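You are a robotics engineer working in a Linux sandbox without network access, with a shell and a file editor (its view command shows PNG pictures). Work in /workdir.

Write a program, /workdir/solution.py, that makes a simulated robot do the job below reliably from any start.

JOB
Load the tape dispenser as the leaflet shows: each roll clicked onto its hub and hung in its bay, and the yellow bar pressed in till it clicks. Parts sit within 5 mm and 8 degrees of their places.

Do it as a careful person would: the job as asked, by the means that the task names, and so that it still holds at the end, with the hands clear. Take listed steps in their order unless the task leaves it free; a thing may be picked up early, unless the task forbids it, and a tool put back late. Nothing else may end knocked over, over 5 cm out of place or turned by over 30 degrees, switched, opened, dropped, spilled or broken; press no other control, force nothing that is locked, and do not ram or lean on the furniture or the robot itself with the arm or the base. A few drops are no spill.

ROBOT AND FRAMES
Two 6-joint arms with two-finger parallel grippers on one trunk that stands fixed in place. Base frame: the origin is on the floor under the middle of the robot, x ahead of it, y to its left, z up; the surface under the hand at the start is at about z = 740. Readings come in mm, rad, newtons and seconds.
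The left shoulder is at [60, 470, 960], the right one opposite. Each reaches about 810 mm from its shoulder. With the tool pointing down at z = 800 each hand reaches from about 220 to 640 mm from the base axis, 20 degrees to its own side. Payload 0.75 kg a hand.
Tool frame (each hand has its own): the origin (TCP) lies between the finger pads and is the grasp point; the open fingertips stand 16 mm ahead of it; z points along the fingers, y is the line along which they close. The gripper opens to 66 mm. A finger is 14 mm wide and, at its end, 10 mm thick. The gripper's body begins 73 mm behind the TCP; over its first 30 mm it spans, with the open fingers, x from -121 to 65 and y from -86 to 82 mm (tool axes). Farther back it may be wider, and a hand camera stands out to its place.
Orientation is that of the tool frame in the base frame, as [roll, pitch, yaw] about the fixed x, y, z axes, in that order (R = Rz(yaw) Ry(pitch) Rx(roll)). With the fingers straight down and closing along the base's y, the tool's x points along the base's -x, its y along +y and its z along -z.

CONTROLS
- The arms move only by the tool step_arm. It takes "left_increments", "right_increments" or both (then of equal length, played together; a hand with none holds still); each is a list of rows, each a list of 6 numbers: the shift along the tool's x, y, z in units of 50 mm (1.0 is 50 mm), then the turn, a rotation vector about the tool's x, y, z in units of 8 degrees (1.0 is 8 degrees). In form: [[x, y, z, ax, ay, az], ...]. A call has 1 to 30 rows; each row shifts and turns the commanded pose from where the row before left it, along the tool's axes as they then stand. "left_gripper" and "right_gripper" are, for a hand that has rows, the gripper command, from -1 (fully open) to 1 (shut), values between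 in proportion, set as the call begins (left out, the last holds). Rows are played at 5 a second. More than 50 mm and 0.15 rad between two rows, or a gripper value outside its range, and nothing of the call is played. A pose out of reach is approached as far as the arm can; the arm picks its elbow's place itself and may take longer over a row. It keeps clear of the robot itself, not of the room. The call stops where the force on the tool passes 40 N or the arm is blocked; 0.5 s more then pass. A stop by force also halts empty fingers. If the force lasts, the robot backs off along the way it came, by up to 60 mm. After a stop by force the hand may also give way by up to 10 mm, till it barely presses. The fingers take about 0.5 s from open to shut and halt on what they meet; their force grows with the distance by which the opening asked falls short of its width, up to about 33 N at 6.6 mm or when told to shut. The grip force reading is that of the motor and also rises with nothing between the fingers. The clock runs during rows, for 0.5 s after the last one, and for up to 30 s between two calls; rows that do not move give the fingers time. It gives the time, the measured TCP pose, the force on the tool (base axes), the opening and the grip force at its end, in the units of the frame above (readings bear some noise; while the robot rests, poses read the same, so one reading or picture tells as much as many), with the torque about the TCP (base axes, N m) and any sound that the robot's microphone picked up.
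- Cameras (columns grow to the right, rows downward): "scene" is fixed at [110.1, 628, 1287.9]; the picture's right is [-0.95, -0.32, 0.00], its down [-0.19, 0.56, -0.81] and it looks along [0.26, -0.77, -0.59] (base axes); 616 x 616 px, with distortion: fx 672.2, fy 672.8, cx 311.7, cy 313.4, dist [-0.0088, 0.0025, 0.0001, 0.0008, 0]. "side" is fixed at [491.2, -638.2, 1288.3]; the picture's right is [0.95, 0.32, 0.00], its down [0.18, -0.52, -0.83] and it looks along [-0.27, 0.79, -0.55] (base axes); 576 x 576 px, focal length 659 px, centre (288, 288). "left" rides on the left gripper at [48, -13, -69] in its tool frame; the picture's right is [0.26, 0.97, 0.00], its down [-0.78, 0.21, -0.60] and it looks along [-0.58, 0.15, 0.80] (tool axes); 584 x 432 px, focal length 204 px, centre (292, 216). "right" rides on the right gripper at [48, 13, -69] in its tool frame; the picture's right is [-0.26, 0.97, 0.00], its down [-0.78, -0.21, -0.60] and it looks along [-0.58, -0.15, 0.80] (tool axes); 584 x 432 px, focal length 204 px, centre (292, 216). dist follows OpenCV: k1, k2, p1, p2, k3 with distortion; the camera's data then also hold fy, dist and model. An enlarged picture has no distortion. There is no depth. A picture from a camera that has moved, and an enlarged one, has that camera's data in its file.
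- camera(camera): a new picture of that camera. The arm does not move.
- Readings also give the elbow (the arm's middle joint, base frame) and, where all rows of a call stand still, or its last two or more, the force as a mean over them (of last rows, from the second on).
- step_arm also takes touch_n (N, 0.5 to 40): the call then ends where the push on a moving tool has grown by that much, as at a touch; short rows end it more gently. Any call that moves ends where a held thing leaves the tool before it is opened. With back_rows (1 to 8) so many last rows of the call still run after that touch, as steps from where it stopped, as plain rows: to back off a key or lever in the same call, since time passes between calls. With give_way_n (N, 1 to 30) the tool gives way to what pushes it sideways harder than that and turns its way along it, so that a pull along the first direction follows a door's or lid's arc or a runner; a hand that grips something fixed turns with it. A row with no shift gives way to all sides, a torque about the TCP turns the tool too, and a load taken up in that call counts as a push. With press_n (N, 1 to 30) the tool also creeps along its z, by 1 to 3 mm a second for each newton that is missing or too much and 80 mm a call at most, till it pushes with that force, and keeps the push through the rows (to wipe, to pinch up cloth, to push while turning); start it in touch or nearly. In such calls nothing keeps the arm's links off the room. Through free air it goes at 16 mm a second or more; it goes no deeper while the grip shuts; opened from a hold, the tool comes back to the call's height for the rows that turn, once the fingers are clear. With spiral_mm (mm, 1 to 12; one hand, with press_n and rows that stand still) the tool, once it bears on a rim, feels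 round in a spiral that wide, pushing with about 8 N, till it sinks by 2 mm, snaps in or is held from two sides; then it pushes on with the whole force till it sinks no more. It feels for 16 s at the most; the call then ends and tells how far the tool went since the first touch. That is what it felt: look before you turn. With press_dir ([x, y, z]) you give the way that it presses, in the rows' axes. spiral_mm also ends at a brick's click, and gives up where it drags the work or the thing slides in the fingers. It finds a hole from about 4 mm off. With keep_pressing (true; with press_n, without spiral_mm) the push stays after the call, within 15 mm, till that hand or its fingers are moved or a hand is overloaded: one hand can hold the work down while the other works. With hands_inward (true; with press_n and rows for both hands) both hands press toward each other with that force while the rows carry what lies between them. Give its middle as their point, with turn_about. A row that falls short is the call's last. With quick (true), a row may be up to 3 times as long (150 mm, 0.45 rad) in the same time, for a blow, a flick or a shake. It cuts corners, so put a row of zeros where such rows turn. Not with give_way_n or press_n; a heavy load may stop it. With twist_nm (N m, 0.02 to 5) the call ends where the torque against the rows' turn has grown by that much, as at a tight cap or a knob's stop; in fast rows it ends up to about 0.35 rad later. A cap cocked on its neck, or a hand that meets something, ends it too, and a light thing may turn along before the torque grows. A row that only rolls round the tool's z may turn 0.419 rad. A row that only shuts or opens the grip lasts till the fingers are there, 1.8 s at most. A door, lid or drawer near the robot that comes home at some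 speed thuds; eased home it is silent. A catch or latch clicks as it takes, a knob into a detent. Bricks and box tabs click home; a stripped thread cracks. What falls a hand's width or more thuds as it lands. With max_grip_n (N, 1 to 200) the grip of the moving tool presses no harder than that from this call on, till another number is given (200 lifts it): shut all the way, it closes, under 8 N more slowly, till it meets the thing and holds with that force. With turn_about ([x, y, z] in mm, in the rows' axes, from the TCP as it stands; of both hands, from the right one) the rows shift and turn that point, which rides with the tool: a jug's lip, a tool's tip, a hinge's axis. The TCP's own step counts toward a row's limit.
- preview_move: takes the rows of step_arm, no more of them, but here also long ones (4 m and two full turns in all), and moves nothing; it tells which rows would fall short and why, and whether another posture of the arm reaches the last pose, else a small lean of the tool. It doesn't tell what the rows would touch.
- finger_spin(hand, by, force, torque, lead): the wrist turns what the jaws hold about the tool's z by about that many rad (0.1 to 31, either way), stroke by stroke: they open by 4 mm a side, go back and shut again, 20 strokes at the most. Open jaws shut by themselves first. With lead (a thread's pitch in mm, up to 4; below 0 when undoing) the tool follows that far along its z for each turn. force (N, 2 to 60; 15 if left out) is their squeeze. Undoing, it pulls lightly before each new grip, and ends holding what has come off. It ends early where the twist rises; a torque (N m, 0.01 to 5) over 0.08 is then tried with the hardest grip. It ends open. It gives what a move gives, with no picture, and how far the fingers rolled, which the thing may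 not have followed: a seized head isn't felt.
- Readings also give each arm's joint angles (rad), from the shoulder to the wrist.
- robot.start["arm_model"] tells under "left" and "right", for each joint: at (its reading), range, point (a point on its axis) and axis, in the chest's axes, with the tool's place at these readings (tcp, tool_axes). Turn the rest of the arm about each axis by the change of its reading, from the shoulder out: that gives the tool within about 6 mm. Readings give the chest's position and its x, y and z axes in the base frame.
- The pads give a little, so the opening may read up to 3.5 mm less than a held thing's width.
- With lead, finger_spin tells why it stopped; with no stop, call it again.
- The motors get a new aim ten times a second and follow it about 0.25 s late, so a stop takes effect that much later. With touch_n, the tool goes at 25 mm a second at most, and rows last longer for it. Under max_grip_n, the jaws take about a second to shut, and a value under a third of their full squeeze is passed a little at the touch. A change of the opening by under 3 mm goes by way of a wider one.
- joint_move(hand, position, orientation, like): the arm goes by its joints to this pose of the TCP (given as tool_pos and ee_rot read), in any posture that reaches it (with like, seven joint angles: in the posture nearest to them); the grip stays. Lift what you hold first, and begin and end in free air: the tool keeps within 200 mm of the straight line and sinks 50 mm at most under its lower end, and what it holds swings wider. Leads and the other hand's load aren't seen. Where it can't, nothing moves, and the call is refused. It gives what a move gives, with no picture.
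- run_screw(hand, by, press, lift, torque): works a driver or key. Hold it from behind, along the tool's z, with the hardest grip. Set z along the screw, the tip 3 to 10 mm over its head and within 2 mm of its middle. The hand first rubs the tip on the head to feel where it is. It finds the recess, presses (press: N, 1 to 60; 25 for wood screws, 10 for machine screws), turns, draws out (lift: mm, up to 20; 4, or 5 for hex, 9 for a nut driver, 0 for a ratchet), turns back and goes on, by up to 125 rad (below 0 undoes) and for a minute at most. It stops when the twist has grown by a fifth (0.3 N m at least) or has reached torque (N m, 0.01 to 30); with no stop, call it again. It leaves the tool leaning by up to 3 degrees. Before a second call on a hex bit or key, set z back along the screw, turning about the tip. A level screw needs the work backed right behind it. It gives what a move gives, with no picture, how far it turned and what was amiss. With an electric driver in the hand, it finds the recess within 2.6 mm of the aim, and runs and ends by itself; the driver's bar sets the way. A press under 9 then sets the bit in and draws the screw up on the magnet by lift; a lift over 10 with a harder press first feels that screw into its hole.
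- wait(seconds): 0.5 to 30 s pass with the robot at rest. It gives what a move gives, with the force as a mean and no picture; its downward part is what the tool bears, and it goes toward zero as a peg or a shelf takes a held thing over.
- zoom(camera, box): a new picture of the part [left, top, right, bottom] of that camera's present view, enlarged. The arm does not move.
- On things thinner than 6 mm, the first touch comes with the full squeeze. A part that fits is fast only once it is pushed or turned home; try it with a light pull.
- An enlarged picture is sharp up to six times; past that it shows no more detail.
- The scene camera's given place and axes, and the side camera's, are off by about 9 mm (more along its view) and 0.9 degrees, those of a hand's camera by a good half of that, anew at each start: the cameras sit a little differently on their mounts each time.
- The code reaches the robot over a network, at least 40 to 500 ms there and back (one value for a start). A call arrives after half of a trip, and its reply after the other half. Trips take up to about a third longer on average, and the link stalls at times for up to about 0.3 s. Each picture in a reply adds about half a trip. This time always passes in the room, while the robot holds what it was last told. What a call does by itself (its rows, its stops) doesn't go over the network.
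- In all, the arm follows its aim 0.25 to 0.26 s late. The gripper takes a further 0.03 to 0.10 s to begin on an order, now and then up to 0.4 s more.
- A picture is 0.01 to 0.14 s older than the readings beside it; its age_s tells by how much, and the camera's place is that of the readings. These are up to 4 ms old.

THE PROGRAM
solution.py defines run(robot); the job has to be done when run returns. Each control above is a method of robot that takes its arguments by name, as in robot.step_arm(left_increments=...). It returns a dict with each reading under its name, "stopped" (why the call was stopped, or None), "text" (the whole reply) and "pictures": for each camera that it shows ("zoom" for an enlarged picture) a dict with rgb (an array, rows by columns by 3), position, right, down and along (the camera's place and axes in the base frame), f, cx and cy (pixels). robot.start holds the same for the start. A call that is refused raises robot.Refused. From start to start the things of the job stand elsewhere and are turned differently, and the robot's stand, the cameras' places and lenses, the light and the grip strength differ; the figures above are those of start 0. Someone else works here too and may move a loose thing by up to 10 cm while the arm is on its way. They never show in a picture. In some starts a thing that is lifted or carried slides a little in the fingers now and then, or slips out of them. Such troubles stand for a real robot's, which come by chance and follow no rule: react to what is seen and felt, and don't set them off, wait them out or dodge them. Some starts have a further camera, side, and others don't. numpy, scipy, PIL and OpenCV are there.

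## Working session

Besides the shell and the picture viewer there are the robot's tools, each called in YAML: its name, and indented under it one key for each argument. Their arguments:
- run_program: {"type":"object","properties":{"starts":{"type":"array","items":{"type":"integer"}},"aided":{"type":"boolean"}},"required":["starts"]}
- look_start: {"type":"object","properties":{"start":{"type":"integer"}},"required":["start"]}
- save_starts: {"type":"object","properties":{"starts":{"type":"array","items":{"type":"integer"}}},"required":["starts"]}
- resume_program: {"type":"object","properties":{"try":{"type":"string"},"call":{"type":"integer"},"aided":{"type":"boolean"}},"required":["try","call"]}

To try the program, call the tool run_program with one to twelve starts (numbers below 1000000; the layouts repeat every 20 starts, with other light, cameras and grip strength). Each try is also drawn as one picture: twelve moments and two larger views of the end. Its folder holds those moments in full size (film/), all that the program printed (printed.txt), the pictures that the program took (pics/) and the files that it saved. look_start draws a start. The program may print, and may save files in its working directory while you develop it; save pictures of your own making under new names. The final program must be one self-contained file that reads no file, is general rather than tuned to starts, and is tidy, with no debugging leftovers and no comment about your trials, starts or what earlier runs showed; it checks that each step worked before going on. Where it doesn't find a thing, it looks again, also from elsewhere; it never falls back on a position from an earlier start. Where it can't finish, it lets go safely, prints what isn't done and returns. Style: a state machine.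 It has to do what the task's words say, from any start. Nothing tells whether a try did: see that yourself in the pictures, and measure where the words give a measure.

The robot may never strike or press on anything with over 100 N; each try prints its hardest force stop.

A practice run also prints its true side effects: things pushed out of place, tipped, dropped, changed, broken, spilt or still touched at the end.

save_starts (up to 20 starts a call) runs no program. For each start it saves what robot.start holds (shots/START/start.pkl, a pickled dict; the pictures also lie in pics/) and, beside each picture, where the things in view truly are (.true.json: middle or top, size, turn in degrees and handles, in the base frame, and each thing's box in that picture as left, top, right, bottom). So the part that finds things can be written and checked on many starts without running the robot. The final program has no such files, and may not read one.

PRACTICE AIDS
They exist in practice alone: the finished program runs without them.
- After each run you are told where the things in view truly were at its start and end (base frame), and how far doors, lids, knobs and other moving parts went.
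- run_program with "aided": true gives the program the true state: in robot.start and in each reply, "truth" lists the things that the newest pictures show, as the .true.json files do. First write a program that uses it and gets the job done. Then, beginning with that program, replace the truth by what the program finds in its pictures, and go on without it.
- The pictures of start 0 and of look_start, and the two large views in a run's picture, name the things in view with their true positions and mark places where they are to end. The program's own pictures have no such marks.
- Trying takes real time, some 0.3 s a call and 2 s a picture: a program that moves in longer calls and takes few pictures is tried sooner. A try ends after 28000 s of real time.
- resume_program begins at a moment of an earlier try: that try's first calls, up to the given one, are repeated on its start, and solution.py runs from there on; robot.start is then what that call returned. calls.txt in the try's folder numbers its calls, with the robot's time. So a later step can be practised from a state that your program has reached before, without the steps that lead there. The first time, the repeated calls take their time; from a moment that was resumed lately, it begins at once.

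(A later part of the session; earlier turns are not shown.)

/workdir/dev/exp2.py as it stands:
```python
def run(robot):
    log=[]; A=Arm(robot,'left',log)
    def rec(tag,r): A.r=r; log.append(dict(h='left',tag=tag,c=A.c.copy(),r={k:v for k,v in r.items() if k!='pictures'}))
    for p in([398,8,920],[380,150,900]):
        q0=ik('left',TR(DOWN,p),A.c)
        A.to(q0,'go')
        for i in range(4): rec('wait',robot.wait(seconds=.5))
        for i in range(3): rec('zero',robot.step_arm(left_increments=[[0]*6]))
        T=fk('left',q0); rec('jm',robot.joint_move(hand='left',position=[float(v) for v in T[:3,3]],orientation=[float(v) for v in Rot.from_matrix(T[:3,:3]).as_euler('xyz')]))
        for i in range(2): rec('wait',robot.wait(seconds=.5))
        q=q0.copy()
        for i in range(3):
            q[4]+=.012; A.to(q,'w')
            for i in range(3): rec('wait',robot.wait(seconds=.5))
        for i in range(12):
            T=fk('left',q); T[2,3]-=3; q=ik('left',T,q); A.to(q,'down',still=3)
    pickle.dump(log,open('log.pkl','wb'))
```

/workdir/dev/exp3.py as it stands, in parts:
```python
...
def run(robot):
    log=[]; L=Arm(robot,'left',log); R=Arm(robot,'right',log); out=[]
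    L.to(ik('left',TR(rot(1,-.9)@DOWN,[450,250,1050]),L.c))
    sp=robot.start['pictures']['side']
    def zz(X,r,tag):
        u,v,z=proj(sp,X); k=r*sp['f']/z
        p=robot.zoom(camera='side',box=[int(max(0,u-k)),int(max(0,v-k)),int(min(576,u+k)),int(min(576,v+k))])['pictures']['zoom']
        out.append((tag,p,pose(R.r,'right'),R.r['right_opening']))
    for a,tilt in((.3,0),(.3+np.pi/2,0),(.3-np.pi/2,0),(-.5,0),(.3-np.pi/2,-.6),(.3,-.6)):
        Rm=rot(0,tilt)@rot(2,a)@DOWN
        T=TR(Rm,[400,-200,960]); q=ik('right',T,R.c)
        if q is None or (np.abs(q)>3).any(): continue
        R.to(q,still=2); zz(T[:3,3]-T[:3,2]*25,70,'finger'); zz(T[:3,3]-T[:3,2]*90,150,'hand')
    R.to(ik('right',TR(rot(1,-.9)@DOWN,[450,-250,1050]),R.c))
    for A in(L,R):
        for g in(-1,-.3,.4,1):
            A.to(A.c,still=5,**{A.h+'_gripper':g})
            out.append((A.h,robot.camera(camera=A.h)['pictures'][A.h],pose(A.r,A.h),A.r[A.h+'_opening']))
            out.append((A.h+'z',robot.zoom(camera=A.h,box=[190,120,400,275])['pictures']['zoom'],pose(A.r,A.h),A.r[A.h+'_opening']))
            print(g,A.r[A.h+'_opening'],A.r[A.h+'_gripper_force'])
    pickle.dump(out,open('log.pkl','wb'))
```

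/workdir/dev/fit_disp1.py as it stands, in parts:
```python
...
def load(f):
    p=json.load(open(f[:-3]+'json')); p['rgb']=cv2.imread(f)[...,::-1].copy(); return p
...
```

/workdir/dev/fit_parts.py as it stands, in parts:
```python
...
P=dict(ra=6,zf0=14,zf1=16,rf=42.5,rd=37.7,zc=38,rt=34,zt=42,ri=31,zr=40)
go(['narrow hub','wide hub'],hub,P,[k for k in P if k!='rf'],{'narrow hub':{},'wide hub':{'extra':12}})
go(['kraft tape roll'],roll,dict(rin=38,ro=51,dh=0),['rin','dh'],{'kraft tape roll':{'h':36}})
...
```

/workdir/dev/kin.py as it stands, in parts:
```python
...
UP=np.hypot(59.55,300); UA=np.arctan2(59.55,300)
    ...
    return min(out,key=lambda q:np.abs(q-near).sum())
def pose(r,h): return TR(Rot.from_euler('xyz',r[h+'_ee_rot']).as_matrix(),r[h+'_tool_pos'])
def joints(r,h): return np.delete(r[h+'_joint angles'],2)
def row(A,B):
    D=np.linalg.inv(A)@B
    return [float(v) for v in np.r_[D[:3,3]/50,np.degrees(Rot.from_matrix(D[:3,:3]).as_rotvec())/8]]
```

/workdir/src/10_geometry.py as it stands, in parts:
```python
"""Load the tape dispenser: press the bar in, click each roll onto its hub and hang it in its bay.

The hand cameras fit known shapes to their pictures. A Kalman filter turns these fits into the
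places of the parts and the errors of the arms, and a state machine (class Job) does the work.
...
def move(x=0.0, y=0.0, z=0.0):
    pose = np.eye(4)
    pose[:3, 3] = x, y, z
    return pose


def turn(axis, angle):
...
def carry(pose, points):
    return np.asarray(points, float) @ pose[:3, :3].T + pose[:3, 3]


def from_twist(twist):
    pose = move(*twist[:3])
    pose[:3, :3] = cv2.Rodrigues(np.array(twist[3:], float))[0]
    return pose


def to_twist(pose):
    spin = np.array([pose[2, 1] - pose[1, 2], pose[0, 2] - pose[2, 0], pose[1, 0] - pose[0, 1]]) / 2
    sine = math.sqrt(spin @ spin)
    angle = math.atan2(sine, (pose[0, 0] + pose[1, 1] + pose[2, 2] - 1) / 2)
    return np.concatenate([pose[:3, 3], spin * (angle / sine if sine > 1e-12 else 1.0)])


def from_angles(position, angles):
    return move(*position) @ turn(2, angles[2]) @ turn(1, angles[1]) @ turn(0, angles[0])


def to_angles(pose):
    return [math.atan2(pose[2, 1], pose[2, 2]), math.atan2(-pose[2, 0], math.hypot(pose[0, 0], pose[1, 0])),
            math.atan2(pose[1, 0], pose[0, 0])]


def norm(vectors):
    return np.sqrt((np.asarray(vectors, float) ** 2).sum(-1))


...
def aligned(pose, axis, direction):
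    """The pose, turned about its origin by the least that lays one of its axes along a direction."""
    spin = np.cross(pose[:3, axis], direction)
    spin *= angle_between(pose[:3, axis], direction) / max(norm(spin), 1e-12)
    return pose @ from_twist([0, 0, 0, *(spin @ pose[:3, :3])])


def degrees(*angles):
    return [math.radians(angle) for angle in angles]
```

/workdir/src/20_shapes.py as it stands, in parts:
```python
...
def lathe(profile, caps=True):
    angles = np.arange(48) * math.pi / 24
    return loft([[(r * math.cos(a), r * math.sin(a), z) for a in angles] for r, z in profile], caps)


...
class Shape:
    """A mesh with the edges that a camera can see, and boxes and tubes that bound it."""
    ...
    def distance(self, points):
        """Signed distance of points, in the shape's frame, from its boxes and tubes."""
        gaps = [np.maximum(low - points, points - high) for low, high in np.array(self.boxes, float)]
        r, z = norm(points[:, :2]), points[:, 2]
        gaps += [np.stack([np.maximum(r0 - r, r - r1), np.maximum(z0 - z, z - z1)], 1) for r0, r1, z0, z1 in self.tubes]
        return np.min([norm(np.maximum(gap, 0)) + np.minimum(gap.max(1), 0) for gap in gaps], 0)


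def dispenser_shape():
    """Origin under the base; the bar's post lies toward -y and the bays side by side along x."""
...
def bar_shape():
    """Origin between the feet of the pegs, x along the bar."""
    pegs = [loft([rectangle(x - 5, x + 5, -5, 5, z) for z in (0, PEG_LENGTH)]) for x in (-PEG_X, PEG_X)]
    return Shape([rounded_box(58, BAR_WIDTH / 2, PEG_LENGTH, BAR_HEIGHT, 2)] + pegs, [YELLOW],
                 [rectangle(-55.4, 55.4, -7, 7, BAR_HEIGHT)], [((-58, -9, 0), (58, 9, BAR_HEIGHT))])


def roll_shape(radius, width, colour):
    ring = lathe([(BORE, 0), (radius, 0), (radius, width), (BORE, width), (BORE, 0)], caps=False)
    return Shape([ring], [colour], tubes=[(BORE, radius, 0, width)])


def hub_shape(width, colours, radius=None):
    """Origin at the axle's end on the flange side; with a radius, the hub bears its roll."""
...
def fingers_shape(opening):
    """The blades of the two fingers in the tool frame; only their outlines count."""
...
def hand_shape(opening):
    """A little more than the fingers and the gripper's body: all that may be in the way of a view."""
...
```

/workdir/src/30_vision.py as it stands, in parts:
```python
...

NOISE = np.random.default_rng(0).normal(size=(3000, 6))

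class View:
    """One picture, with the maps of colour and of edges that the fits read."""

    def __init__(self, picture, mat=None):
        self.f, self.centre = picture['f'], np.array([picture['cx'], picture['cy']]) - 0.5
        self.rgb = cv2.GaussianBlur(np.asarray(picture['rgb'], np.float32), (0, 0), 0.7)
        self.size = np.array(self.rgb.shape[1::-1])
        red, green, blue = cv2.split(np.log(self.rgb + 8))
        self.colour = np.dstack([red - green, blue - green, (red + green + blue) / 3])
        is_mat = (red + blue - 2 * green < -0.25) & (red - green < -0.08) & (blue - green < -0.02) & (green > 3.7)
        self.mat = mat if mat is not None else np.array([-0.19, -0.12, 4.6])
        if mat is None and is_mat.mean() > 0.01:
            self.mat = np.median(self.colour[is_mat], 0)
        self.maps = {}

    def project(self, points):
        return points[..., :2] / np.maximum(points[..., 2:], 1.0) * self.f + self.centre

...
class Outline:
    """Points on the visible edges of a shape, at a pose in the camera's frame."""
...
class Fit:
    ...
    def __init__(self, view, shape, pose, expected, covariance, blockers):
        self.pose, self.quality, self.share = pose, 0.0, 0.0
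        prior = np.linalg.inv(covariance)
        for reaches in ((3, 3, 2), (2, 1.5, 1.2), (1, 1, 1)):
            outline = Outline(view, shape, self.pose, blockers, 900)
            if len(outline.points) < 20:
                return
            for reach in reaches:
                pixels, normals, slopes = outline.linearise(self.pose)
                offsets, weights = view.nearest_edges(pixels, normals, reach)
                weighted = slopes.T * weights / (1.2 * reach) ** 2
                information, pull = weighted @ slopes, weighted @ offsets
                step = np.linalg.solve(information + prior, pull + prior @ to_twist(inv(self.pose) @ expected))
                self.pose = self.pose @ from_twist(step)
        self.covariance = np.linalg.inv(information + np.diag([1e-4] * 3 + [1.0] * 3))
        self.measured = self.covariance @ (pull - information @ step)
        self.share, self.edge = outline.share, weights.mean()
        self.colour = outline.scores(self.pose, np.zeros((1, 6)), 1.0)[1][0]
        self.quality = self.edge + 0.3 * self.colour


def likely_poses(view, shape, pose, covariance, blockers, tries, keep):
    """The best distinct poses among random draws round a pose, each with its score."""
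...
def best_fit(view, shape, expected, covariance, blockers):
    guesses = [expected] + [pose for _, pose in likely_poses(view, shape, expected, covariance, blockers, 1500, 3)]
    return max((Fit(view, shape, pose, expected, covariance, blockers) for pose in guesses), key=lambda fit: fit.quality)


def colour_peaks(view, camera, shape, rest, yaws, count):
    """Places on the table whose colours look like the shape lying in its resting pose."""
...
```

```bash
cd /workdir; cat > src/40_arm.py <<'E'
# ---------------------------------------------------------------- the arms

def camera_pose(picture):
    left, _, right = np.linalg.svd(np.array([picture['right'], picture['down'], picture['along']], float).T)
    pose = move(*picture['position'])
    pose[:3, :3] = left @ right
    return pose


class Arm:
    """One arm as its motors read it. Joint angles are kept unmirrored, the same for both arms."""

    LIMITS = np.array([(-3.05, 3.05), (-1.81, 1.22), (0.04, 3.1), (-3.05, 3.05), (-1.83, 2.19), (-3.05, 3.05)])
    PLAY = np.array([0.006, 0.011, 0.005, 0.004, 0.007, 0.004])
    AXES = (2, 1, 1, 0, 1, 0)
    UPPER, FORE, HAND = (59.55, 0.0, 300.0), 300.0, 199.7
    LINKS = (move(), move(), move(*UPPER) @ turn(1, -math.pi / 2), move(FORE), move(), move())
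    FLANGE = move(HAND) @ turn(1, math.pi / 2)
    REACH = norm(UPPER) + FORE

    def __init__(self, side, start):
        self.side, self.outward = side, 1 if side == 'left' else -1
        self.signs = np.array([-self.outward, 1, 1, -self.outward, 1, -self.outward])
        self.shoulder = np.add(start['chest position'], start['arm_model'][side]['point'][1]).round()
        self.read(start)
        self.mount = inv(self.pose(self.q)) @ camera_pose(start['pictures'][side])
        self.droop = np.array([0, -0.025, 0, 0, 0, 0])
        self.aim, self.looked_from = self.q + self.droop, self.q
        self.mat, self.load = None, None

    def read(self, reply):
        self.q = np.delete(reply[self.side + '_joint angles'], 2) * self.signs
        self.refine(from_angles(reply[self.side + '_tool_pos'], reply[self.side + '_ee_rot']))
        self.opening, self.force = reply[self.side + '_opening'], np.array(reply[self.side + '_force'])

    def refine(self, pose):
        """Sharpen the coarse joint readings with the finer reading of the tool's pose."""
        weights = np.array([10, 10, 10, 2000, 2000, 2000])
        slopes = self.slopes(self.pose, self.q) * weights[:, None]
        error = self.gap(self.pose(self.q), pose) * weights
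        self.q = self.q + np.linalg.solve(slopes.T @ slopes + np.eye(6) * 300 ** 2, slopes.T @ error)

    @staticmethod
    def gap(pose, goal):
        """Shift and turn from one pose to another, in base axes."""
        return np.concatenate([goal[:3, 3] - pose[:3, 3], to_twist(goal @ inv(pose))[3:]])

    def slopes(self, model, q):
        here = model(q)
        return np.array([self.gap(here, model(q + step)) for step in np.eye(6) * 1e-5]).T / 1e-5

    def frames(self, q):
        frames = [move(*self.shoulder)]
        for link, axis, angle in zip(self.LINKS, self.AXES, q):
            frames.append(frames[-1] @ link @ turn(axis, angle))
        return frames[1:] + [frames[-1] @ self.FLANGE]

    def pose(self, q):
        return self.frames(q)[-1]

    def weight(self, q):
        """Roughly the torque of the arm's own weight on each joint (N m)."""
        frames = self.frames(q)
        masses = [(1, 0.0094, frames[2][:3, 3]), (2, 0.0069, frames[3][:3, 3]), (5, 0.0083, carry(frames[6], (-15, 0, -90)))]
        torques = np.zeros(6)
        for j, (frame, axis) in enumerate(zip(frames, self.AXES)):
            lever = sum(force * (point - frame[:3, 3]) for last, force, point in masses if j <= last)
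            torques[j] = frame[0, axis] * lever[1] - frame[1, axis] * lever[0]
        return torques

    def solve(self, pose):
        """Both sets of joint angles that give this pose; none if it is out of reach."""
        wrist = pose[:3, 3] - self.HAND * pose[:3, 2] - self.shoulder
        span, upper = norm(wrist), norm(self.UPPER)
        if not 50 < span < self.REACH - 0.1:
            return []
        heading, rise = math.atan2(wrist[1], wrist[0]), math.asin(wrist[2] / span)
        at_shoulder = math.acos((upper ** 2 + span ** 2 - self.FORE ** 2) / (2 * upper * span))
        pitch = math.acos((self.FORE ** 2 + span ** 2 - upper ** 2) / (2 * self.FORE * span)) - rise
        shoulder = math.pi / 2 - rise - at_shoulder - math.atan2(self.UPPER[0], self.UPPER[2])
        m = turn(1, -pitch) @ turn(2, -heading) @ pose @ self.FLANGE.T[:, :] * [1, 1, 1, 0] if False else \
            (turn(1, -pitch) @ turn(2, -heading) @ pose)[:3, :3] @ self.FLANGE[:3, :3].T
        return [np.array([heading, shoulder, pitch - shoulder + math.pi / 2, math.atan2(s * m[1, 0], -s * m[2, 0]),
                          s * math.acos(min(1.0, max(-1.0, m[0, 0]))), math.atan2(s * m[0, 1], s * m[0, 2])])
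                for s in (1, -1)]

    def ease(self, q):
        """1 well inside the arm's range, 0 or less at a joint limit, at full stretch or with the wrist straight."""
        upper = norm(self.UPPER)
        bend = q[2] - math.atan2(self.UPPER[0], self.UPPER[2])
        span = math.sqrt(upper ** 2 + self.FORE ** 2 + 2 * upper * self.FORE * math.cos(bend))
        margins = np.minimum(q - self.LIMITS[:, 0], self.LIMITS[:, 1] - q)
        return min(1.0, (margins.min() - 0.05) / 0.25, (self.REACH - 3 - span) / 30, (abs(q[4]) - 0.2) / 0.4)


# ---------------------------------------------------------------- what is known of the world

class Thing:
    """A part: its pose is in the base frame or, while an arm holds it, in that arm's tool frame."""

    def __init__(self, name, shape, rests, yaws=(0.0,)):
        self.name, self.shape, self.rests, self.yaws = name, shape, rests, yaws
        self.pose, self.holder = None, None
        self.round = len(yaws) == 1


class World:
    """Kalman filter over the errors of both arms and the poses of the things."""

    BASE, OFFSET, SAG, LOCAL, MOUNT = (slice(6 * k, 6 * k + 6) for k in range(5))
    LOCAL_SPREAD = np.array([1.2, 1.2, 1.2, 0.006, 0.006, 0.006])
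    ARM_SPREAD = np.concatenate([(4, 4, 8, 0.01, 0.01, 0.01), [0.025] * 6, (1e-4, 0.002, 0.004, 0.012, 0.012, 0.012),
                                 LOCAL_SPREAD, (5, 5, 5, 0.007, 0.007, 0.007)])
    MIDDLE = move(400, 0, TABLE)

    def __init__(self, arms, things):
        sizes = [30] * len(arms) + [6] * len(things)
        self.at = {owner: np.arange(end - size, end) for owner, size, end in zip(arms + things, sizes, np.cumsum(sizes))}
        self.state = np.zeros(sum(sizes))
        self.covariance = np.diag(np.concatenate([self.ARM_SPREAD] * len(arms) + [np.ones(6 * len(things))]) ** 2)

    def tool(self, arm, q=None, state=None):
        """Where the tool truly is at these joint readings."""
        q = arm.q if q is None else q
        errors = (self.state if state is None else state)[self.at[arm]]
        bent = arm.pose(q + errors[self.OFFSET] + errors[self.SAG] * arm.weight(q))
        return self.MIDDLE @ from_twist(errors[self.BASE]) @ inv(self.MIDDLE) @ bent @ from_twist(errors[self.LOCAL])

    def mount(self, arm, state=None):
        return arm.mount @ from_twist((self.state if state is None else state)[self.at[arm]][self.MOUNT])

    def camera(self, arm, state=None):
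        return self.tool(arm, state=state) @ self.mount(arm, state)

    def pose(self, thing, state=None):
        pose = thing.pose @ from_twist((self.state if state is None else state)[self.at[thing]])
        return pose if thing.holder is None else self.tool(thing.holder, state=state) @ pose

    def joints(self, arm, goal, near, rounds=3):
        """The joint readings, nearest to those given, at which the tool is truly at the goal."""
        q = near
        for _ in range(rounds):
            options = arm.solve(goal @ inv(self.tool(arm, q)) @ arm.pose(q))
            if not options:
                return None
            q = min(options, key=lambda option: np.abs(option - near).sum())
        return q

    def put(self, thing, pose, spread, holder=None):
        """Start afresh on a thing, from a pose in the base frame."""
        thing.pose, thing.holder = pose if holder is None else inv(self.tool(holder)) @ pose, holder
        at = self.at[thing]
        self.state[at] = self.covariance[at, :] = self.covariance[:, at] = 0
        self.loosen(thing, spread)

    def loosen(self, thing, spread):
        at = self.at[thing]
        self.covariance[at, at] += (np.array(spread) * [1, 1, 1, 1, 1, 0.01 if thing.round else 1]) ** 2

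    def drift(self, arm):
        """The part of an arm's error that no model explains changes as the arm moves."""
        kept = math.exp(-norm(arm.q - arm.looked_from) / 2.0 - 0.005)
        at, arm.looked_from = self.at[arm][self.LOCAL], arm.q
        self.state[at] *= kept
        self.covariance[at, :] *= kept
        self.covariance[:, at] *= kept
        self.covariance[at, at] += (1 - kept ** 2) * self.LOCAL_SPREAD ** 2

    def linearise(self, arm, thing, state):
        """The thing's pose in the arm's camera frame, and how it depends on the state."""
        def seen(at_state):
            return inv(self.camera(arm, at_state)) @ self.pose(thing, at_state)
        pose, slopes = seen(state), np.zeros((6, len(state)))
        for i in np.concatenate([self.at[owner] for owner in {arm, thing, thing.holder or arm}]):
            nudged = state.copy()
            nudged[i] += 1e-5
            slopes[:, i] = to_twist(inv(pose) @ seen(nudged)) / 1e-5
        return pose, slopes

    def expect(self, arm, thing):
        pose, slopes = self.linearise(arm, thing, self.state)
        return pose, slopes @ self.covariance @ slopes.T

    def update(self, arm, thing, fit, gate=math.inf):
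        """Take in a fit, unless it disagrees with what is known by more than the gate allows."""
        ray = inv(fit.pose)[:3, 3] - thing.shape.middle
        noise = fit.covariance * 2 + np.diag([0.15] * 3 + [0.002] * 3) ** 2
        noise[:3, :3] += np.outer(ray, ray) * 0.005 ** 2
        state = self.state
        for _ in range(3):
            pose, slopes = self.linearise(arm, thing, state)
            difference = to_twist(inv(pose) @ fit.pose) + fit.measured + slopes @ (state - self.state)
            if thing.round:
                difference[5] = 0
            weight = np.linalg.inv(slopes @ self.covariance @ slopes.T + noise)
            gain = self.covariance @ slopes.T @ weight
            state = self.state + gain @ difference
        self.surprise = difference @ weight @ difference
        if self.surprise > gate:
            return False
        self.state = state
        self.covariance -= gain @ slopes @ self.covariance
        self.covariance = (self.covariance + self.covariance.T) / 2
        return True


E
python - <<'E'
import re
s=open('/workdir/src/40_arm.py').read()
s=s.replace("""        m = turn(1, -pitch) @ turn(2, -heading) @ pose @ self.FLANGE.T[:, :] * [1, 1, 1, 0] if False else \\
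            (turn""","""        m = (turn""")
open('/workdir/src/40_arm.py','w').write(s)
E
cat > src/50_eyes.py <<'E'
# ---------------------------------------------------------------- looking

RESTING = (1.0, 1.0, 0.2, 0.002, 0.002, 0.02)
SHIFTED = (40.0, 40.0, 0.2, 0.002, 0.002, 0.4)
GRASPED = (2.5, 2.5, 2.5, 0.05, 0.05, 0.05)
GOOD_FIT = 0.62


class Eyes:
    """Takes pictures with the hand cameras and keeps the world up to date."""

    def __init__(self, robot, world, arms, things, fingers):
        self.robot, self.world, self.arms, self.things, self.fingers = robot, world, arms, things, fingers

    def view(self, arm, picture):
        """A whole picture, which also gives the camera's colour balance."""
        view = View(picture)
        arm.mat = view.mat
        return view

    def snap(self, arm, box=None):
        if box is None:
            picture = self.robot.camera(camera=arm.side)['pictures'][arm.side]
        else:
            picture = self.robot.zoom(camera=arm.side, box=box)['pictures']['zoom']
        arm.refine(camera_pose(picture) @ inv(arm.mount))
        for each in self.arms:
            self.world.drift(each)
        return self.view(arm, picture) if box is None else View(picture, arm.mat)

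    def blockers(self, arm, thing):
        """What may stand between the arm's camera and the thing."""
        into = inv(self.world.camera(arm))
        hands = [(hand_shape(each.opening), into @ self.world.tool(each)) for each in self.arms]
        return hands + [(other.shape, into @ self.world.pose(other)) for other in self.things
                        if other is not thing and other.pose is not None]

    def calibrate(self, arm, view):
        """The fingers in the picture show how the camera sits on the hand."""
        self.fingers.shape = fingers_shape(arm.opening)
        self.world.put(self.fingers, self.world.tool(arm), (0.2, 0.1, 0.2, 0.001, 0.001, 0.001), arm)
        expected, covariance = self.world.expect(arm, self.fingers)
        fit = best_fit(view, self.fingers.shape, expected, covariance, [])
        return fit.quality > 0.9 and self.world.update(arm, self.fingers, fit, 40)

    def track(self, arm, view, thing):
        """Fit a thing near where it should be. True if it was seen there."""
        expected, covariance = self.world.expect(arm, thing)
        slack = (2, 2, 2, 0.03, 0.03, 0.03) if thing.holder else (2, 2, 0.5, 0.003, 0.003, 0.02)
        covariance += np.diag(np.array(slack) * [1, 1, 1, 1, 1, 0.01 if thing.round else 1]) ** 2
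        fit = best_fit(view, thing.shape, expected, covariance, self.blockers(arm, thing))
        if fit.quality < GOOD_FIT or fit.share < 0.25:
            return False
        if not self.world.update(arm, thing, fit, 35):
            self.world.loosen(thing, np.array(slack) * 3)
            return self.world.update(arm, thing, fit, 35)
        return True

    def detect(self, arm, view, thing):
        """Search a whole picture for a thing resting anywhere on the table. True if it was found."""
        camera, blockers = self.world.camera(arm), self.blockers(arm, thing)
        covariance = np.diag([7, 7, 6, 0.03, 0.03, 0.001 if thing.round else 0.07]) ** 2
        guesses = []
        for rest in thing.rests:
            spins = thing.yaws if thing.name == 'dispenser' else (0.0,)
            for peak, spin in itertools.product(colour_peaks(view, camera, thing.shape, rest, thing.yaws, 2), spins):
                guess = inv(camera) @ peak @ turn(2, spin)
                guesses += [(score, pose, rest) for score, pose in
                            likely_poses(view, thing.shape, guess, covariance, blockers, 600 if len(spins) > 1 else 1500,
                                         1 if len(spins) > 1 else 2)]
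        guesses.sort(key=lambda guess: -guess[0])
        fits = [(Fit(view, thing.shape, pose, pose, covariance, blockers), rest) for _, pose, rest in guesses[:4]]
        fits = [(fit, rest) for fit, rest in fits if fit.share > 0.6]
        if not fits:
            return False
        fit, rest = max(fits, key=lambda pair: pair[0].quality)
        self.last = fit
        if fit.quality < GOOD_FIT:
            return False
        lying = aligned(camera @ fit.pose @ inv(rest), 2, UP)
        lying[2, 3] = TABLE
        self.world.put(thing, lying @ rest, SHIFTED)
        if not self.world.update(arm, thing, fit, 35):
            thing.pose = None
        return thing.pose is not None


def make_things():
    on_stand = [move(z=STAND_TOP)]
    return [Thing('dispenser', dispenser_shape(), [move()], degrees(*range(0, 360, 12))),
            Thing('white roll', roll_shape(49, 24, WHITE), [move()]),
            Thing('kraft roll', roll_shape(51, 36, KRAFT), [move()]),
            Thing('narrow hub', hub_shape(24, [BLUE]), on_stand),
            Thing('wide hub', hub_shape(36, [RED]), on_stand),
            Thing('bar', bar_shape(), [move()], degrees(*range(0, 180, 6)))]


E
cat > dev/load.py <<'E'
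import sys,time,pickle,json,glob
exec(''.join(open(f).read() for f in sorted(glob.glob('/workdir/src/[1-8]*.py'))))
np.set_printoptions(precision=2,suppress=True,linewidth=200)
NAMES={'dispenser':'tape dispenser','white roll':'double-sided tape roll','kraft roll':'kraft tape roll','narrow hub':'narrow hub','wide hub':'wide hub','bar':'tape rest bar'}
def truth(s):
    out={}
    for f in glob.glob(f'/workdir/shots/{s%20}/pics/*.true.json'):
        for t in json.load(open(f))['things']: out[t['name']]=t
    return out
def overlay(view,items,sc=1):
    im=cv2.resize(np.clip(view.rgb[...,::-1],0,255).astype(np.uint8),None,fx=sc,fy=sc,interpolation=cv2.INTER_CUBIC)
    for shape,Z,bl in items:
        for u in Outline(view,shape,Z,bl,900).pixels: cv2.circle(im,tuple(np.round(((u+.5)*sc-.5)*16).astype(int)),10,(0,255,255),-1,cv2.LINE_AA,4)
    return im
E
cat > /tmp/t2.py <<'E'
exec(open('/workdir/dev/load.py').read())
for s in map(int,sys.argv[1:]):
    d=pickle.load(open(f'/workdir/shots/{s}/start.pkl','rb')); tr=truth(s)
    arms=[Arm(h,d) for h in('left','right')]; things=make_things(); fingers=Thing('fingers',None,[],(0,0))
    w=World(arms,things+[fingers]); e=Eyes(None,w,arms,things,fingers); t=time.time()
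    for a in arms:
        v=e.view(a,d['pictures'][a.side]); out=[a.side[0],str(e.calibrate(a,v))]
        for th in things:
            e.last=None
            if th.pose is None:
                ok=e.detect(a,v,th); f=e.last
                out.append(f'{th.name[:5]}:'+('-' if f is None else f'{f.edge:.2f}/{f.colour:.2f}/{w.surprise:.0f}')+('*' if ok else ''))
            else: out.append(f'{th.name[:5]}:T{int(e.track(a,v,th))}/{w.surprise:.0f}')
        print(s,*out)
    print('    err',[np.round(w.pose(th)[:2,3]-tr[NAMES[th.name]]['centre'][:2]).tolist() if th.pose is not None else None for th in things],
       [round((math.degrees(to_angles(w.pose(th))[2])-tr[NAMES[th.name]]['yaw']+90)%(360 if th.name!='bar' else 180)-90) for th in things if th.pose is not None and not th.round],round(time.time()-t))
E
(python /tmp/t2.py 0 1 2 3 4 5 6 7 8 9 > /tmp/o1 2>&1 &  OMP_NUM_THREADS=1 python /tmp/t2.py 10 11 12 13 14 15 16 17 18 19 > /tmp/o2 2>&1; wait); cat /tmp/o1 /tmp/o2
```

```text
0 l True dispe:0.80/0.81/1* white:0.83/0.68/4* kraft:0.85/0.67/0* narro:0.77/0.88/6* wide :- bar:0.86/0.32/5*
0 r True dispe:T1/1 white:T0/1 kraft:T1/11 narro:T1/1 wide :0.48/0.48/1 bar:T1/5
    err [[-0.0, 1.0], [4.0, 2.0], [-3.0, 2.0], [4.0, -2.0], None, [-1.0, -2.0]] [-1, -1] 19
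1 l True dispe:0.79/0.78/1* white:0.86/0.86/1* kraft:0.84/0.59/1* narro:0.68/0.89/13* wide :- bar:-
1 r True dispe:T1/2 white:T0/2 kraft:T1/3 narro:T0/3 wide :- bar:0.61/0.15/19*
    err [[-3.0, 1.0], [-1.0, 1.0], [-4.0, 1.0], [-2.0, 0.0], None, [125.0, -274.0]] [-1, -89] 17
2 l True dispe:0.74/0.86/5* white:0.82/0.75/3* kraft:0.83/0.61/1* narro:0.66/0.87/8* wide :- bar:0.83/0.39/6*
2 r True dispe:T1/2 white:T0/2 kraft:T1/1 narro:T0/1 wide :0.70/0.87/29* bar:T0/29
    err [[-3.0, 3.0], [-6.0, 2.0], [0.0, 3.0], [-5.0, 4.0], [-0.0, 4.0], [-5.0, 6.0]] [1, 0] 18
3 l True dispe:0.74/0.78/2* white:0.82/0.75/3* kraft:0.86/0.73/4* narro:0.73/0.92/16* wide :0.60/0.09/10* bar:0.85/0.39/5*
3 r True dispe:T1/4 white:T1/2 kraft:T1/2 narro:T0/2 wide :T0/2 bar:T0/2
    err [[5.0, -1.0], [5.0, -1.0], [5.0, -1.0], [4.0, -3.0], [127.0, 120.0], [4.0, -3.0]] [0, 1] 19
4 l True dispe:0.72/0.81/6* white:0.84/0.87/7* kraft:0.82/0.61/4* narro:0.67/0.89/6* wide :- bar:0.52/0.09/6
4 r True dispe:T1/3 white:T1/1 kraft:T1/2 narro:T0/2 wide :0.73/0.85/21* bar:0.82/-0.10/2*
    err [[1.0, -1.0], [6.0, -1.0], [-4.0, 1.0], [5.0, -5.0], [-4.0, -3.0], [133.0, -157.0]] [-2, -88] 19
5 l True dispe:0.81/0.81/4* white:0.85/0.77/2* kraft:- narro:0.75/0.89/7* wide :0.65/0.11/21* bar:0.85/0.23/3*
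5 r True dispe:T1/1 white:T0/1 kraft:0.84/0.76/2* narro:T0/2 wide :T0/2 bar:T1/2
    err [[-3.0, 3.0], [-4.0, 3.0], [-1.0, 2.0], [-5.0, 4.0], [134.0, 123.0], [-2.0, 4.0]] [0, 0] 14
6 l True dispe:- white:0.86/0.81/2* kraft:0.85/0.58/0* narro:0.75/0.89/5* wide :- bar:0.66/0.12/2*
6 r False dispe:- white:T0/2 kraft:T1/2 narro:T0/2 wide :- bar:T0/2
    err [None, [0.0, -1.0], [-3.0, 0.0], [-2.0, -4.0], None, [-6.0, 49.0]] [1] 9
7 l True dispe:0.78/0.84/5* white:0.83/0.80/1* kraft:0.84/0.72/0* narro:0.73/0.92/17* wide :0.60/0.09/14* bar:0.82/0.40/3*
7 r True dispe:T1/1 white:T1/2 kraft:T1/3 narro:T0/3 wide :T0/3 bar:T0/3
    err [[-3.0, 5.0], [-9.0, 4.0], [2.0, 4.0], [-12.0, 7.0], [156.0, 261.0], [-5.0, 9.0]] [1, 2] 15
8 l True dispe:0.74/0.84/0* white:0.82/0.78/3* kraft:0.82/0.58/2* narro:0.68/0.88/12* wide :- bar:0.83/0.39/5*
8 r True dispe:T1/12 white:T0/12 kraft:T1/0 narro:T1/6 wide :- bar:T1/7
    err [[0.0, -6.0], [-1.0, -6.0], [3.0, -6.0], [-2.0, -5.0], None, [-1.0, -4.0]] [1, 1] 20
9 l True dispe:0.80/0.75/1* white:0.83/0.81/10* kraft:0.86/0.74/1* narro:0.75/0.88/25* wide :0.59/0.08/25 bar:0.83/0.39/5*
9 r True dispe:T1/7 white:T1/2 kraft:T1/1 narro:T1/8 wide :0.74/0.89/16* bar:T0/16
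    err [[-8.0, 2.0], [-10.0, 2.0], [-4.0, 2.0], [-11.0, 2.0], [-5.0, 4.0], [-9.0, 5.0]] [1, 1] 16
10 l True dispe:0.76/0.81/1* white:0.82/0.79/5* kraft:0.82/0.71/0* narro:0.67/0.89/9* wide :- bar:0.64/0.18/2*
10 r True dispe:T1/4 white:T1/3 kraft:T1/1 narro:T1/3 wide :0.26/0.41/3 bar:T0/3
    err [[-1.0, 3.0], [-9.0, 1.0], [8.0, 1.0], [-9.0, 7.0], None, [2.0, 51.0]] [3, 3] 18
11 l True dispe:0.80/0.79/4* white:0.83/0.81/11* kraft:0.85/0.64/1* narro:0.73/0.89/8* wide :- bar:0.70/0.33/17*
11 r True dispe:T1/6 white:T1/2 kraft:T1/1 narro:T0/1 wide :0.44/0.43/1 bar:T0/1
    err [[-3.0, -0.0], [-4.0, -0.0], [-0.0, -1.0], [-4.0, -0.0], None, [112.0, 2.0]] [1, -25] 16
12 l True dispe:0.77/0.78/6* white:0.84/0.73/1* kraft:0.86/0.63/1* narro:0.71/0.90/5* wide :0.72/0.90/4* bar:0.66/0.25/29*
12 r True dispe:T0/3 white:T0/3 kraft:T1/3 narro:T0/3 wide :T1/1 bar:T0/1
    err [[-1.0, -0.0], [-0.0, -1.0], [-1.0, -1.0], [-0.0, -2.0], [-1.0, -1.0], [230.0, -29.0]] [0, 67] 18
13 l True dispe:0.74/0.79/1* white:0.83/0.81/2* kraft:0.83/0.69/2* narro:0.69/0.88/11* wide :0.58/0.08/11 bar:-
13 r True dispe:T1/13 white:T1/2 kraft:T1/1 narro:T0/1 wide :0.75/0.87/18* bar:0.70/0.08/11*
    err [[-12.0, -3.0], [-9.0, -3.0], [-13.0, -2.0], [-12.0, -4.0], [-15.0, -4.0], [55.0, -262.0]] [-1, -84] 16
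14 l True dispe:0.77/0.84/1* white:0.82/0.79/4* kraft:0.80/0.61/3* narro:0.68/0.88/8* wide :- bar:0.73/0.29/15*
14 r True dispe:T1/10 white:T1/3 kraft:T1/3 narro:T1/1 wide :- bar:T0/1
    err [[3.0, -5.0], [7.0, -4.0], [-4.0, -5.0], [7.0, -8.0], None, [102.0, 45.0]] [-2, -33] 16
15 l True dispe:0.75/0.80/1* white:0.76/0.72/3* kraft:0.85/0.75/1* narro:0.75/0.88/7* wide :0.63/0.12/12* bar:0.74/0.46/8*
15 r True dispe:T0/3 white:T0/3 kraft:T1/4 narro:T0/4 wide :T0/4 bar:T0/4
    err [[2.0, -6.0], [3.0, -5.0], [2.0, -6.0], [2.0, -6.0], [141.0, 102.0], [-17.0, -4.0]] [0, 0] 14
16 l True dispe:0.75/0.68/4* white:0.83/0.81/1* kraft:0.84/0.60/1* narro:0.65/0.91/5* wide :- bar:-
16 r True dispe:T1/2 white:T0/2 kraft:T1/0 narro:T0/0 wide :0.71/0.89/30* bar:0.84/0.43/10*
    err [[-4.0, -2.0], [-4.0, -3.0], [-2.0, -2.0], [-4.0, -3.0], [-1.0, -1.0], [-5.0, -1.0]] [0, -1] 15
17 l True dispe:0.79/0.80/0* white:0.84/0.77/2* kraft:0.85/0.73/0* narro:0.72/0.88/12* wide :0.62/0.10/22* bar:0.83/0.41/6*
17 r True dispe:T1/1 white:T1/4 kraft:T1/2 narro:T0/2 wide :T0/2 bar:T0/2
    err [[0.0, 2.0], [-3.0, 1.0], [4.0, 1.0], [-3.0, 3.0], [141.0, 152.0], [-1.0, 4.0]] [1, 1] 17
18 l True dispe:0.80/0.83/11* white:0.83/0.78/2* kraft:0.86/0.70/0* narro:0.75/0.89/8* wide :0.60/0.07/14* bar:0.85/0.31/3*
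18 r True dispe:T1/2 white:T0/2 kraft:T1/5 narro:T0/5 wide :T0/5 bar:T1/4
    err [[2.0, -2.0], [-2.0, -2.0], [6.0, -2.0], [-3.0, 1.0], [174.0, 248.0], [-0.0, 2.0]] [2, 1] 16
19 l True dispe:0.80/0.80/2* white:0.85/0.77/6* kraft:0.85/0.67/1* narro:0.71/0.90/7* wide :- bar:0.45/0.16/7
19 r True dispe:T1/1 white:T1/3 kraft:T1/3 narro:T0/3 wide :0.73/0.87/14* bar:0.74/-0.07/3*
    err [[-4.0, -1.0], [-3.0, -1.0], [-5.0, -1.0], [-3.0, -3.0], [-3.0, -4.0], [96.0, -234.0]] [0, 85] 18
```

```bash
cd /workdir; cat > src/60_motion.py <<'E'
# ---------------------------------------------------------------- keeping clear

TIP = move(PAD_X, 0, FINGERTIP)
BODY_BALLS = np.array([(x, y, -90, 17) for x in (-14, 10) for y in (-70, -47, -24, 0, 24, 47, 70)]
                      + [(x, y, z, 20) for x in (-45, -75, -102) for y in (-8, 8) for z in (-93, -118)]
                      + [(50, 0, -84, 24), (0, -30, -125, 32), (0, 30, -125, 32), (0, 0, -160, 38)], float)


def finger_balls(opening):
    return np.array([(x, side * (opening / 2 + y), z, r) for side in (1, -1) for x, y, z, r in (
        (1, 1, 13, 3), (5.5, 1, 13, 3), (-1, 2, 4, 5), (6, 2, 4, 5), (-3, 5, -8, 7), (7, 5, -8, 7), (-7, 9, -22, 11),
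        (7, 9, -22, 11), (-15, 11, -42, 15), (14, 11, -42, 15), (-12, 12, -62, 15), (10, 12, -62, 15))])


class Room:
    """Distances between an arm, with what it holds, and everything else."""

    def __init__(self, world, arms, things):
        self.world, self.arms, self.things = world, arms, things
        self.back, self.left, self.right = 650.0, 400.0, -400.0
        self.stands = []
        self.stand_shape = Shape([lathe([(25, 0), (25, 40)])], tubes=[(-99, 25, 0, STAND_TOP + FLANGE_LOW)])

    def mark_out(self, hubs):
        """The leaflet stands close behind the hubs' stands, and other people's things lie beyond them."""
        places = np.array([self.world.pose(hub)[:3, 3] for hub in hubs])
        self.stands = [move(x, y, TABLE) for x, y, _ in places]
        self.back, self.left, self.right = places[:, 0].max() + 57, places[:, 1].max() + 105, places[:, 1].min() - 170

    def balls(self, arm, q, opening):
        """Balls (x, y, z, radius) that cover the fingers, and others that cover the rest of the arm."""
        tool, frames = self.world.tool(arm, q), arm.frames(q)
        fingers, body = (np.c_[carry(tool, balls[:, :3]), balls[:, 3]] for balls in (finger_balls(opening), BODY_BALLS))
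        elbow, wrist = frames[2][:3, 3], carry(tool, (0, 0, -arm.HAND))
        links = [(*(a + (b - a) * t), 45) for a, b in ((arm.shoulder, elbow), (elbow, wrist)) for t in np.arange(1, 7) / 6]
        return fingers, np.vstack([body, links])

    def surroundings(self, points):
        x, y, z = (points - (0, 0, TABLE)).T
        leaflet = np.maximum((self.back - x) * 0.87 + z * 0.5, z - 280)
        beside = [np.maximum(self.left - y, z - 90), np.maximum(self.left + 200 - y, z - 200), np.maximum(y - self.right, z - 50)]
        return np.min([z, leaflet, np.maximum(x - 200, z - 105), *beside], 0)

    def checker(self, arm, opening, load=None, touching=(), other_at=None):
        """A function of the joint angles: the least gap (mm). The fingers and the load may touch the things named."""
        world = self.world
        other, = (each for each in self.arms if each is not arm)
        rival = np.vstack(self.balls(other, other.q if other_at is None else other_at, other.opening))
        solids = [(thing.shape, inv(world.pose(thing)), thing in touching) for thing in self.things
                  if thing.pose is not None and thing.holder is not arm]
        solids += [(self.stand_shape, inv(stand), bool(touching)) for stand in self.stands]
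        if load is None and arm.load is not None:
            load = arm.load.shape, inv(world.tool(arm)) @ world.pose(arm.load)
        held = np.zeros((0, 3)) if load is None else carry(load[1], load[0].corners[::max(1, len(load[0].corners) // 90)])

        def gap(q):
            fingers, body = self.balls(arm, q, opening)
            cargo = np.c_[carry(world.tool(arm, q), held), np.zeros(len(held))]
            everything = np.vstack([body, fingers, cargo])
            allowance = np.r_[np.zeros(len(body)), np.full(len(everything) - len(body), 10.0 if touching else 0.0)]
            least = (self.surroundings(everything[:, :3]) - everything[:, 3] + allowance).min()
            for shape, into, touched in solids:
                balls = body if touched else everything
                least = min(least, (shape.distance(carry(into, balls[:, :3])) - balls[:, 3]).min())
            near = rival[norm(rival[:, :3] - fingers[0, :3]) < 450]
            if len(near):
                balls = everything[:len(body) + len(fingers)] if touching else everything
                least = min(least, (norm(balls[:, None, :3] - near[:, :3]) - balls[:, 3:] - near[:, 3]).min())
            return least
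        return gap

    def route(self, arm, goal):
        """Joint angles to pass on the way to a goal, ending with it; None if no clear way is found."""
        gap, world, start = self.checker(arm, arm.opening), self.world, arm.q
        ends = [(q, gap(q)) for q in (start, goal)]

        def clear(a, b):
            for t in np.linspace(0, 1, int(np.abs(b - a).max() / 0.05) + 3)[1:-1]:
                q = a + (b - a) * t
                if gap(q) < min(25, *(least - 3 + 60 * np.abs(q - end).max() for end, least in ends)):
                    return False
            return True

        def raised(q, height):
            return world.joints(arm, move(-0.4 * height, 0.4 * height * arm.outward, height) @ world.tool(arm, q), q)
        ways = [[]] + [way for h in (50, 100, 170) for way in
                       ([raised(start, h)], [raised(goal, h)], [raised(start, h), raised(goal, h)])]
        middle, random = (start + goal) / 2, np.random.default_rng(0)
        ways += [[middle + random.normal(size=6) * 0.35 - (0, 0.3, 0, 0, 0, 0)] for _ in range(40)]
        for way in ways:
            if all(q is not None and ((q > arm.LIMITS[:, 0] + 0.05) & (q < arm.LIMITS[:, 1] - 0.05)).all() and gap(q) > 25
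                   for q in way) and all(map(clear, [start] + way, way + [goal])):
                return way + [goal]
        return None


# ---------------------------------------------------------------- moving

class Setback(Exception):
    """A step did not work; the job looks at how things stand and goes on from there."""


class Motion:
    """Drives the arms by their joints, making up for the droop and the friction of each."""

    def __init__(self, robot, world, room, arms):
        self.robot, self.world, self.room, self.arms = robot, world, room, arms
        self.clicks = 0

    def take(self, reply):
        for arm in self.arms:
            arm.read(reply)
        self.clicks += 'click' in reply['text'].lower()
        return reply['stopped']

    def play(self, arm, aims, still=0, **options):
        poses = [arm.pose(q) for q in (arm.aim, *aims)]
        rows = [to_twist(inv(a) @ b) / np.repeat([50, math.radians(8)], 3) for a, b in zip(poses, poses[1:])]
        rows = [row.tolist() for row in rows] + [[0.0] * 6] * still
        stopped = self.take(self.robot.step_arm(**{arm.side + '_increments': rows}, **options))
        if stopped:
            arm.aim = arm.q + arm.droop
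        elif aims:
            arm.aim = aims[-1]
        return stopped

    def grip(self, arm, opening):
        self.play(arm, [], 5, **{arm.side + '_gripper': max(-1.0, 1 - opening / 33)})

    def learn(self, arm, direction):
        """After a free move each joint's lag shows its droop and, where it turned back, its play."""
        miss = (arm.aim - arm.q - arm.droop - direction * arm.play) * np.abs(direction)
        turned = direction * arm.direction < 0
        arm.play = np.clip(arm.play + turned * direction * miss / 2, 0.3 * arm.PLAY, 2 * arm.PLAY)
        arm.droop = np.where(direction, arm.aim - arm.q - direction * arm.play, arm.droop)
        arm.direction = np.where(direction, direction, arm.direction)

    def travel(self, arm, goal):
        """Go through free air to these joint angles."""
        way = self.room.route(arm, goal)
        if way is None:
            raise Setback('no clear way for the %s arm' % arm.side)
        for q in way:
            direction = np.sign(q - arm.q)
            aim = np.clip(q + arm.droop + direction * arm.play, *arm.LIMITS.T)
            pose = arm.pose(aim)
            try:
                stopped = self.take(self.robot.joint_move(hand=arm.side, position=pose[:3, 3].tolist(), orientation=to_angles(pose),
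                                                          like=np.insert(aim * arm.signs, 2, 0).tolist()))
            except self.robot.Refused as refusal:
                raise Setback('the %s arm was refused a move: %s' % (arm.side, refusal))
            arm.aim = arm.q + arm.droop if stopped else aim
            if stopped or np.abs(arm.q - q).max() > 0.15:
                raise Setback('the %s arm did not get there (%s)' % (arm.side, stopped))
            arm.direction = np.zeros(6)
            self.learn(arm, direction)

    def nudge(self, arm, change, pace=6.0, free=True):
        """Turn the joints by a small amount; pace is in mm a row."""
        direction = np.sign(change) * (np.abs(change) > 4e-4)
        lead = np.where(direction, arm.droop + direction * arm.play, arm.aim - arm.q)
        gap = arm.gap(arm.pose(arm.q), arm.pose(arm.q + change))
        count = int(max(norm(gap[:3]), 150 * norm(gap[3:])) / pace) + 1
        stopped = self.play(arm, [arm.q + lead + change * np.abs(direction) * (k + 1) / count for k in range(count)], 1)
        if stopped:
            raise Setback('the %s arm was stopped (%s)' % (arm.side, stopped))
        if free:
            self.learn(arm, direction)

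    def glide(self, arm, goal, stride=20.0, pace=6.0, free=True):
        """Move the tool along a straight line, correcting after each stride."""
        start = self.world.tool(arm)
        way = to_twist(inv(start) @ goal)
        count = int(max(norm(way[:3]), 150 * norm(way[3:])) / stride) + 1
        for k in range(count):
            q = self.world.joints(arm, start @ from_twist(way * (k + 1) / count), arm.q)
            if q is None or np.abs(q - arm.q).max() > 0.8:
                raise Setback('out of reach of the %s arm' % arm.side)
            self.nudge(arm, q - arm.q, pace, free)

    def settle(self, arm, goal, point, axis, slack, precision=0.5):
        """Bring a point of the tool (a pose in its frame) to rest where the goal puts it, within a slack along one axis."""
        weights = np.diag(np.repeat([1 / precision, 70 / precision], 3))
        weights[:3, :3] -= np.outer(axis, axis) * (1 / precision - 1 / slack)

        def model(q):
            return self.world.tool(arm, q) @ point
        for _ in range(7):
            error = weights @ arm.gap(model(arm.q), goal @ point)
            if norm(error) < 1:
                break
            slopes = weights @ arm.slopes(model, arm.q)
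            for stiffness in (1e4, 10.0):
                change = np.linalg.solve(slopes.T @ slopes + np.diag([10, stiffness, 10, 10, 10, 10]) ** 2, slopes.T @ error)
                if norm(error - slopes @ change) < 0.7:
                    break
            self.nudge(arm, change)
        return norm(weights @ arm.gap(model(arm.q), goal @ point))


E
python - <<'E'
s=open('/workdir/src/40_arm.py').read()
s=s.replace("""        self.droop = np.array([0, -0.025, 0, 0, 0, 0])
""","""        self.droop, self.play, self.direction = np.array([0, -0.022, 0, 0, 0, 0]), self.PLAY, np.zeros(6)
""")
open('/workdir/src/40_arm.py','w').write(s)
s=open('/workdir/src/50_eyes.py').read()
s=s.replace('''    def detect(self''','''    def look(self, arm, things):
        """Take an enlarged picture of some things. Returns those that were seen where they should be."""
        into, picture = inv(self.world.camera(arm)), arm.whole
        pixels = []
        for thing in things:
            expected, covariance = self.world.expect(arm, thing)
            margin = 8 + 3 * math.sqrt(covariance[:3, :3].trace()) * picture.f / norm(expected[:3, 3])
            corners = np.clip(picture.project(carry(into @ self.world.pose(thing), thing.shape.corners)), 0, picture.size)
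            pixels += [corners.min(0) - margin, corners.max(0) + margin]
        low, high = np.clip(np.min(pixels, 0), 0, picture.size), np.clip(np.max(pixels, 0), 0, picture.size)
        half = picture.size / 2 * np.clip(((high - low) / picture.size).max(), 0.25, 1.0)
        middle = np.clip((low + high) / 2, half, picture.size - half)
        view = self.snap(arm, [int(v) for v in (*(middle - half), *(middle + half))])
        return [thing for thing in things if self.track(arm, view, thing)]

    def detect(self''')
s=s.replace('''        view = View(picture)
        arm.mat = view.mat
        return view
''','''        arm.whole = View(picture, arm.whole.mat if arm.whole else USUAL_MAT, rebalance=True)
        return arm.whole
''').replace("View(picture, arm.mat)","View(picture, arm.whole.mat)")
s=s.replace("""        if fit.quality < GOOD_FIT or fit.share < 0.25:
            return False""","""        if not fit.good or fit.share < 0.2:
            return False""").replace("""for fit, rest in fits if fit.share > 0.6]""","""for fit, rest in fits if fit.good and fit.share > 0.6]""").replace("""        self.last = fit
        if fit.quality < GOOD_FIT:
            return False
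""","").replace("GOOD_FIT = 0.62\n","").replace("fit.quality > 0.9 and","fit.good and")
open('/workdir/src/50_eyes.py','w').write(s)
s=open('/workdir/src/30_vision.py').read()
s=s.replace("def __init__(self, picture, mat=None):","def __init__(self, picture, mat, rebalance=False):").replace("""        self.mat = mat if mat is not None else np.array([-0.19, -0.12, 4.6])
        if mat is None and is_mat.mean() > 0.01:
            self.mat = np.median(self.colour[is_mat], 0)
""","""        self.mat = np.median(self.colour[is_mat], 0) if rebalance and is_mat.mean() > 0.03 else mat
""").replace("NOISE = np","USUAL_MAT = np.array([-0.19, -0.12, 4.6])\nNOISE = np")
s=s.replace("self.pose, self.quality, self.share = pose, 0.0, 0.0","self.pose, self.quality, self.share, self.good = pose, 0.0, 0.0, False")
s=s.replace("""        self.quality = self.edge + 0.3 * self.colour
""","""        self.quality = self.edge + 0.3 * self.colour
        self.good = self.edge > 0.5 and self.colour > (0.12 if YELLOW in shape.colours else 0.3)
""")
open('/workdir/src/30_vision.py','w').write(s)
s=open('/workdir/src/40_arm.py').read()
s=s.replace("self.mat, self.load = None, None","self.whole, self.load = None, None")
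open('/workdir/src/40_arm.py','w').write(s)
E
cat runs/007_start0/calls.txt | head -5; python - <<'E'
import json,glob
for s in range(20):
    out={}
    for f in glob.glob(f'/workdir/shots/{s}/pics/*.true.json'):
        for t in json.load(open(f))['things']: out[t['name']]=t
    print(s,*[f"{k[:6]}{tuple(int(v) for v in out[k]['centre'][:2])}"+(f"/{out[k]['yaw']:.0f}" if k in('tape dispenser','tape rest bar') else '') for k in('tape dispenser','narrow hub','wide hub','double-sided tape roll','kraft tape roll','tape rest bar')])
E
```

```text
1 2.7 s step_arm
2 4.8 s step_arm
3 5.2 s zoom
4 5.9 s zoom
5 9.8 s step_arm
0 tape d(373, 8)/-85 narrow(465, 150) wide h(465, -130) double(328, 180) kraft (331, -156) tape r(500, 13)/-89
1 tape d(484, 166)/-95 narrow(565, 300) wide h(565, 20) double(430, 311) kraft (437, 15) tape r(602, 160)/-90
2 tape d(377, 64)/-87 narrow(465, 200) wide h(465, -80) double(351, 226) kraft (336, -87) tape r(500, 71)/-86
3 tape d(323, 69)/-178 narrow(465, 200) wide h(465, -80) double(334, 225) kraft (351, -87) tape r(455, 50)/-75
4 tape d(419, 107)/-82 narrow(515, 250) wide h(515, -30) double(399, 259) kraft (382, -63) tape r(537, 95)/-90
5 tape d(481, 51)/-89 narrow(565, 200) wide h(565, -80) double(436, 203) kraft (408, -97) tape r(592, 58)/-94
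6 tape d(485, -39)/-91 narrow(565, 100) wide h(565, -180) double(434, 120) kraft (394, -211) tape r(598, -45)/-91
7 tape d(430, 98)/-91 narrow(515, 250) wide h(515, -30) double(403, 269) kraft (390, -54) tape r(541, 107)/-88
8 tape d(404, 3)/-97 narrow(515, 150) wide h(515, -130) double(362, 158) kraft (357, -166) tape r(531, 23)/-79
9 tape d(380, 11)/-97 narrow(465, 150) wide h(465, -130) double(341, 169) kraft (318, -151) tape r(497, 14)/-91
10 tape d(424, 110)/-90 narrow(515, 250) wide h(515, -30) double(385, 273) kraft (382, -50) tape r(549, 101)/-98
11 tape d(371, 71)/-89 narrow(465, 200) wide h(465, -80) double(349, 217) kraft (328, -110) tape r(479, 48)/-89
12 tape d(319, 73)/-2 narrow(465, 200) wide h(465, -80) double(358, 233) kraft (345, -112) tape r(419, 65)/-83
13 tape d(444, 57)/-93 narrow(515, 200) wide h(515, -80) double(395, 217) kraft (373, -109) tape r(552, 60)/-90
14 tape d(425, 6)/-86 narrow(515, 150) wide h(515, -130) double(385, 162) kraft (390, -220) tape r(551, -5)/-90
15 tape d(494, 172)/-93 narrow(565, 300) wide h(565, 20) double(423, 333) kraft (440, -15) tape r(602, 160)/-90
16 tape d(354, 62)/-89 narrow(465, 200) wide h(465, -80) double(343, 220) kraft (327, -95) tape r(485, 74)/-97
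17 tape d(424, 110)/-90 narrow(515, 250) wide h(515, -30) double(382, 269) kraft (382, -51) tape r(544, 120)/-83
18 tape d(404, 62)/86 narrow(515, 200) wide h(515, -80) double(405, 215) kraft (371, -94) tape r(541, 84)/-89
19 tape d(372, -34)/-84 narrow(465, 100) wide h(465, -180) double(328, 131) kraft (354, -195) tape r(499, -49)/-89
```

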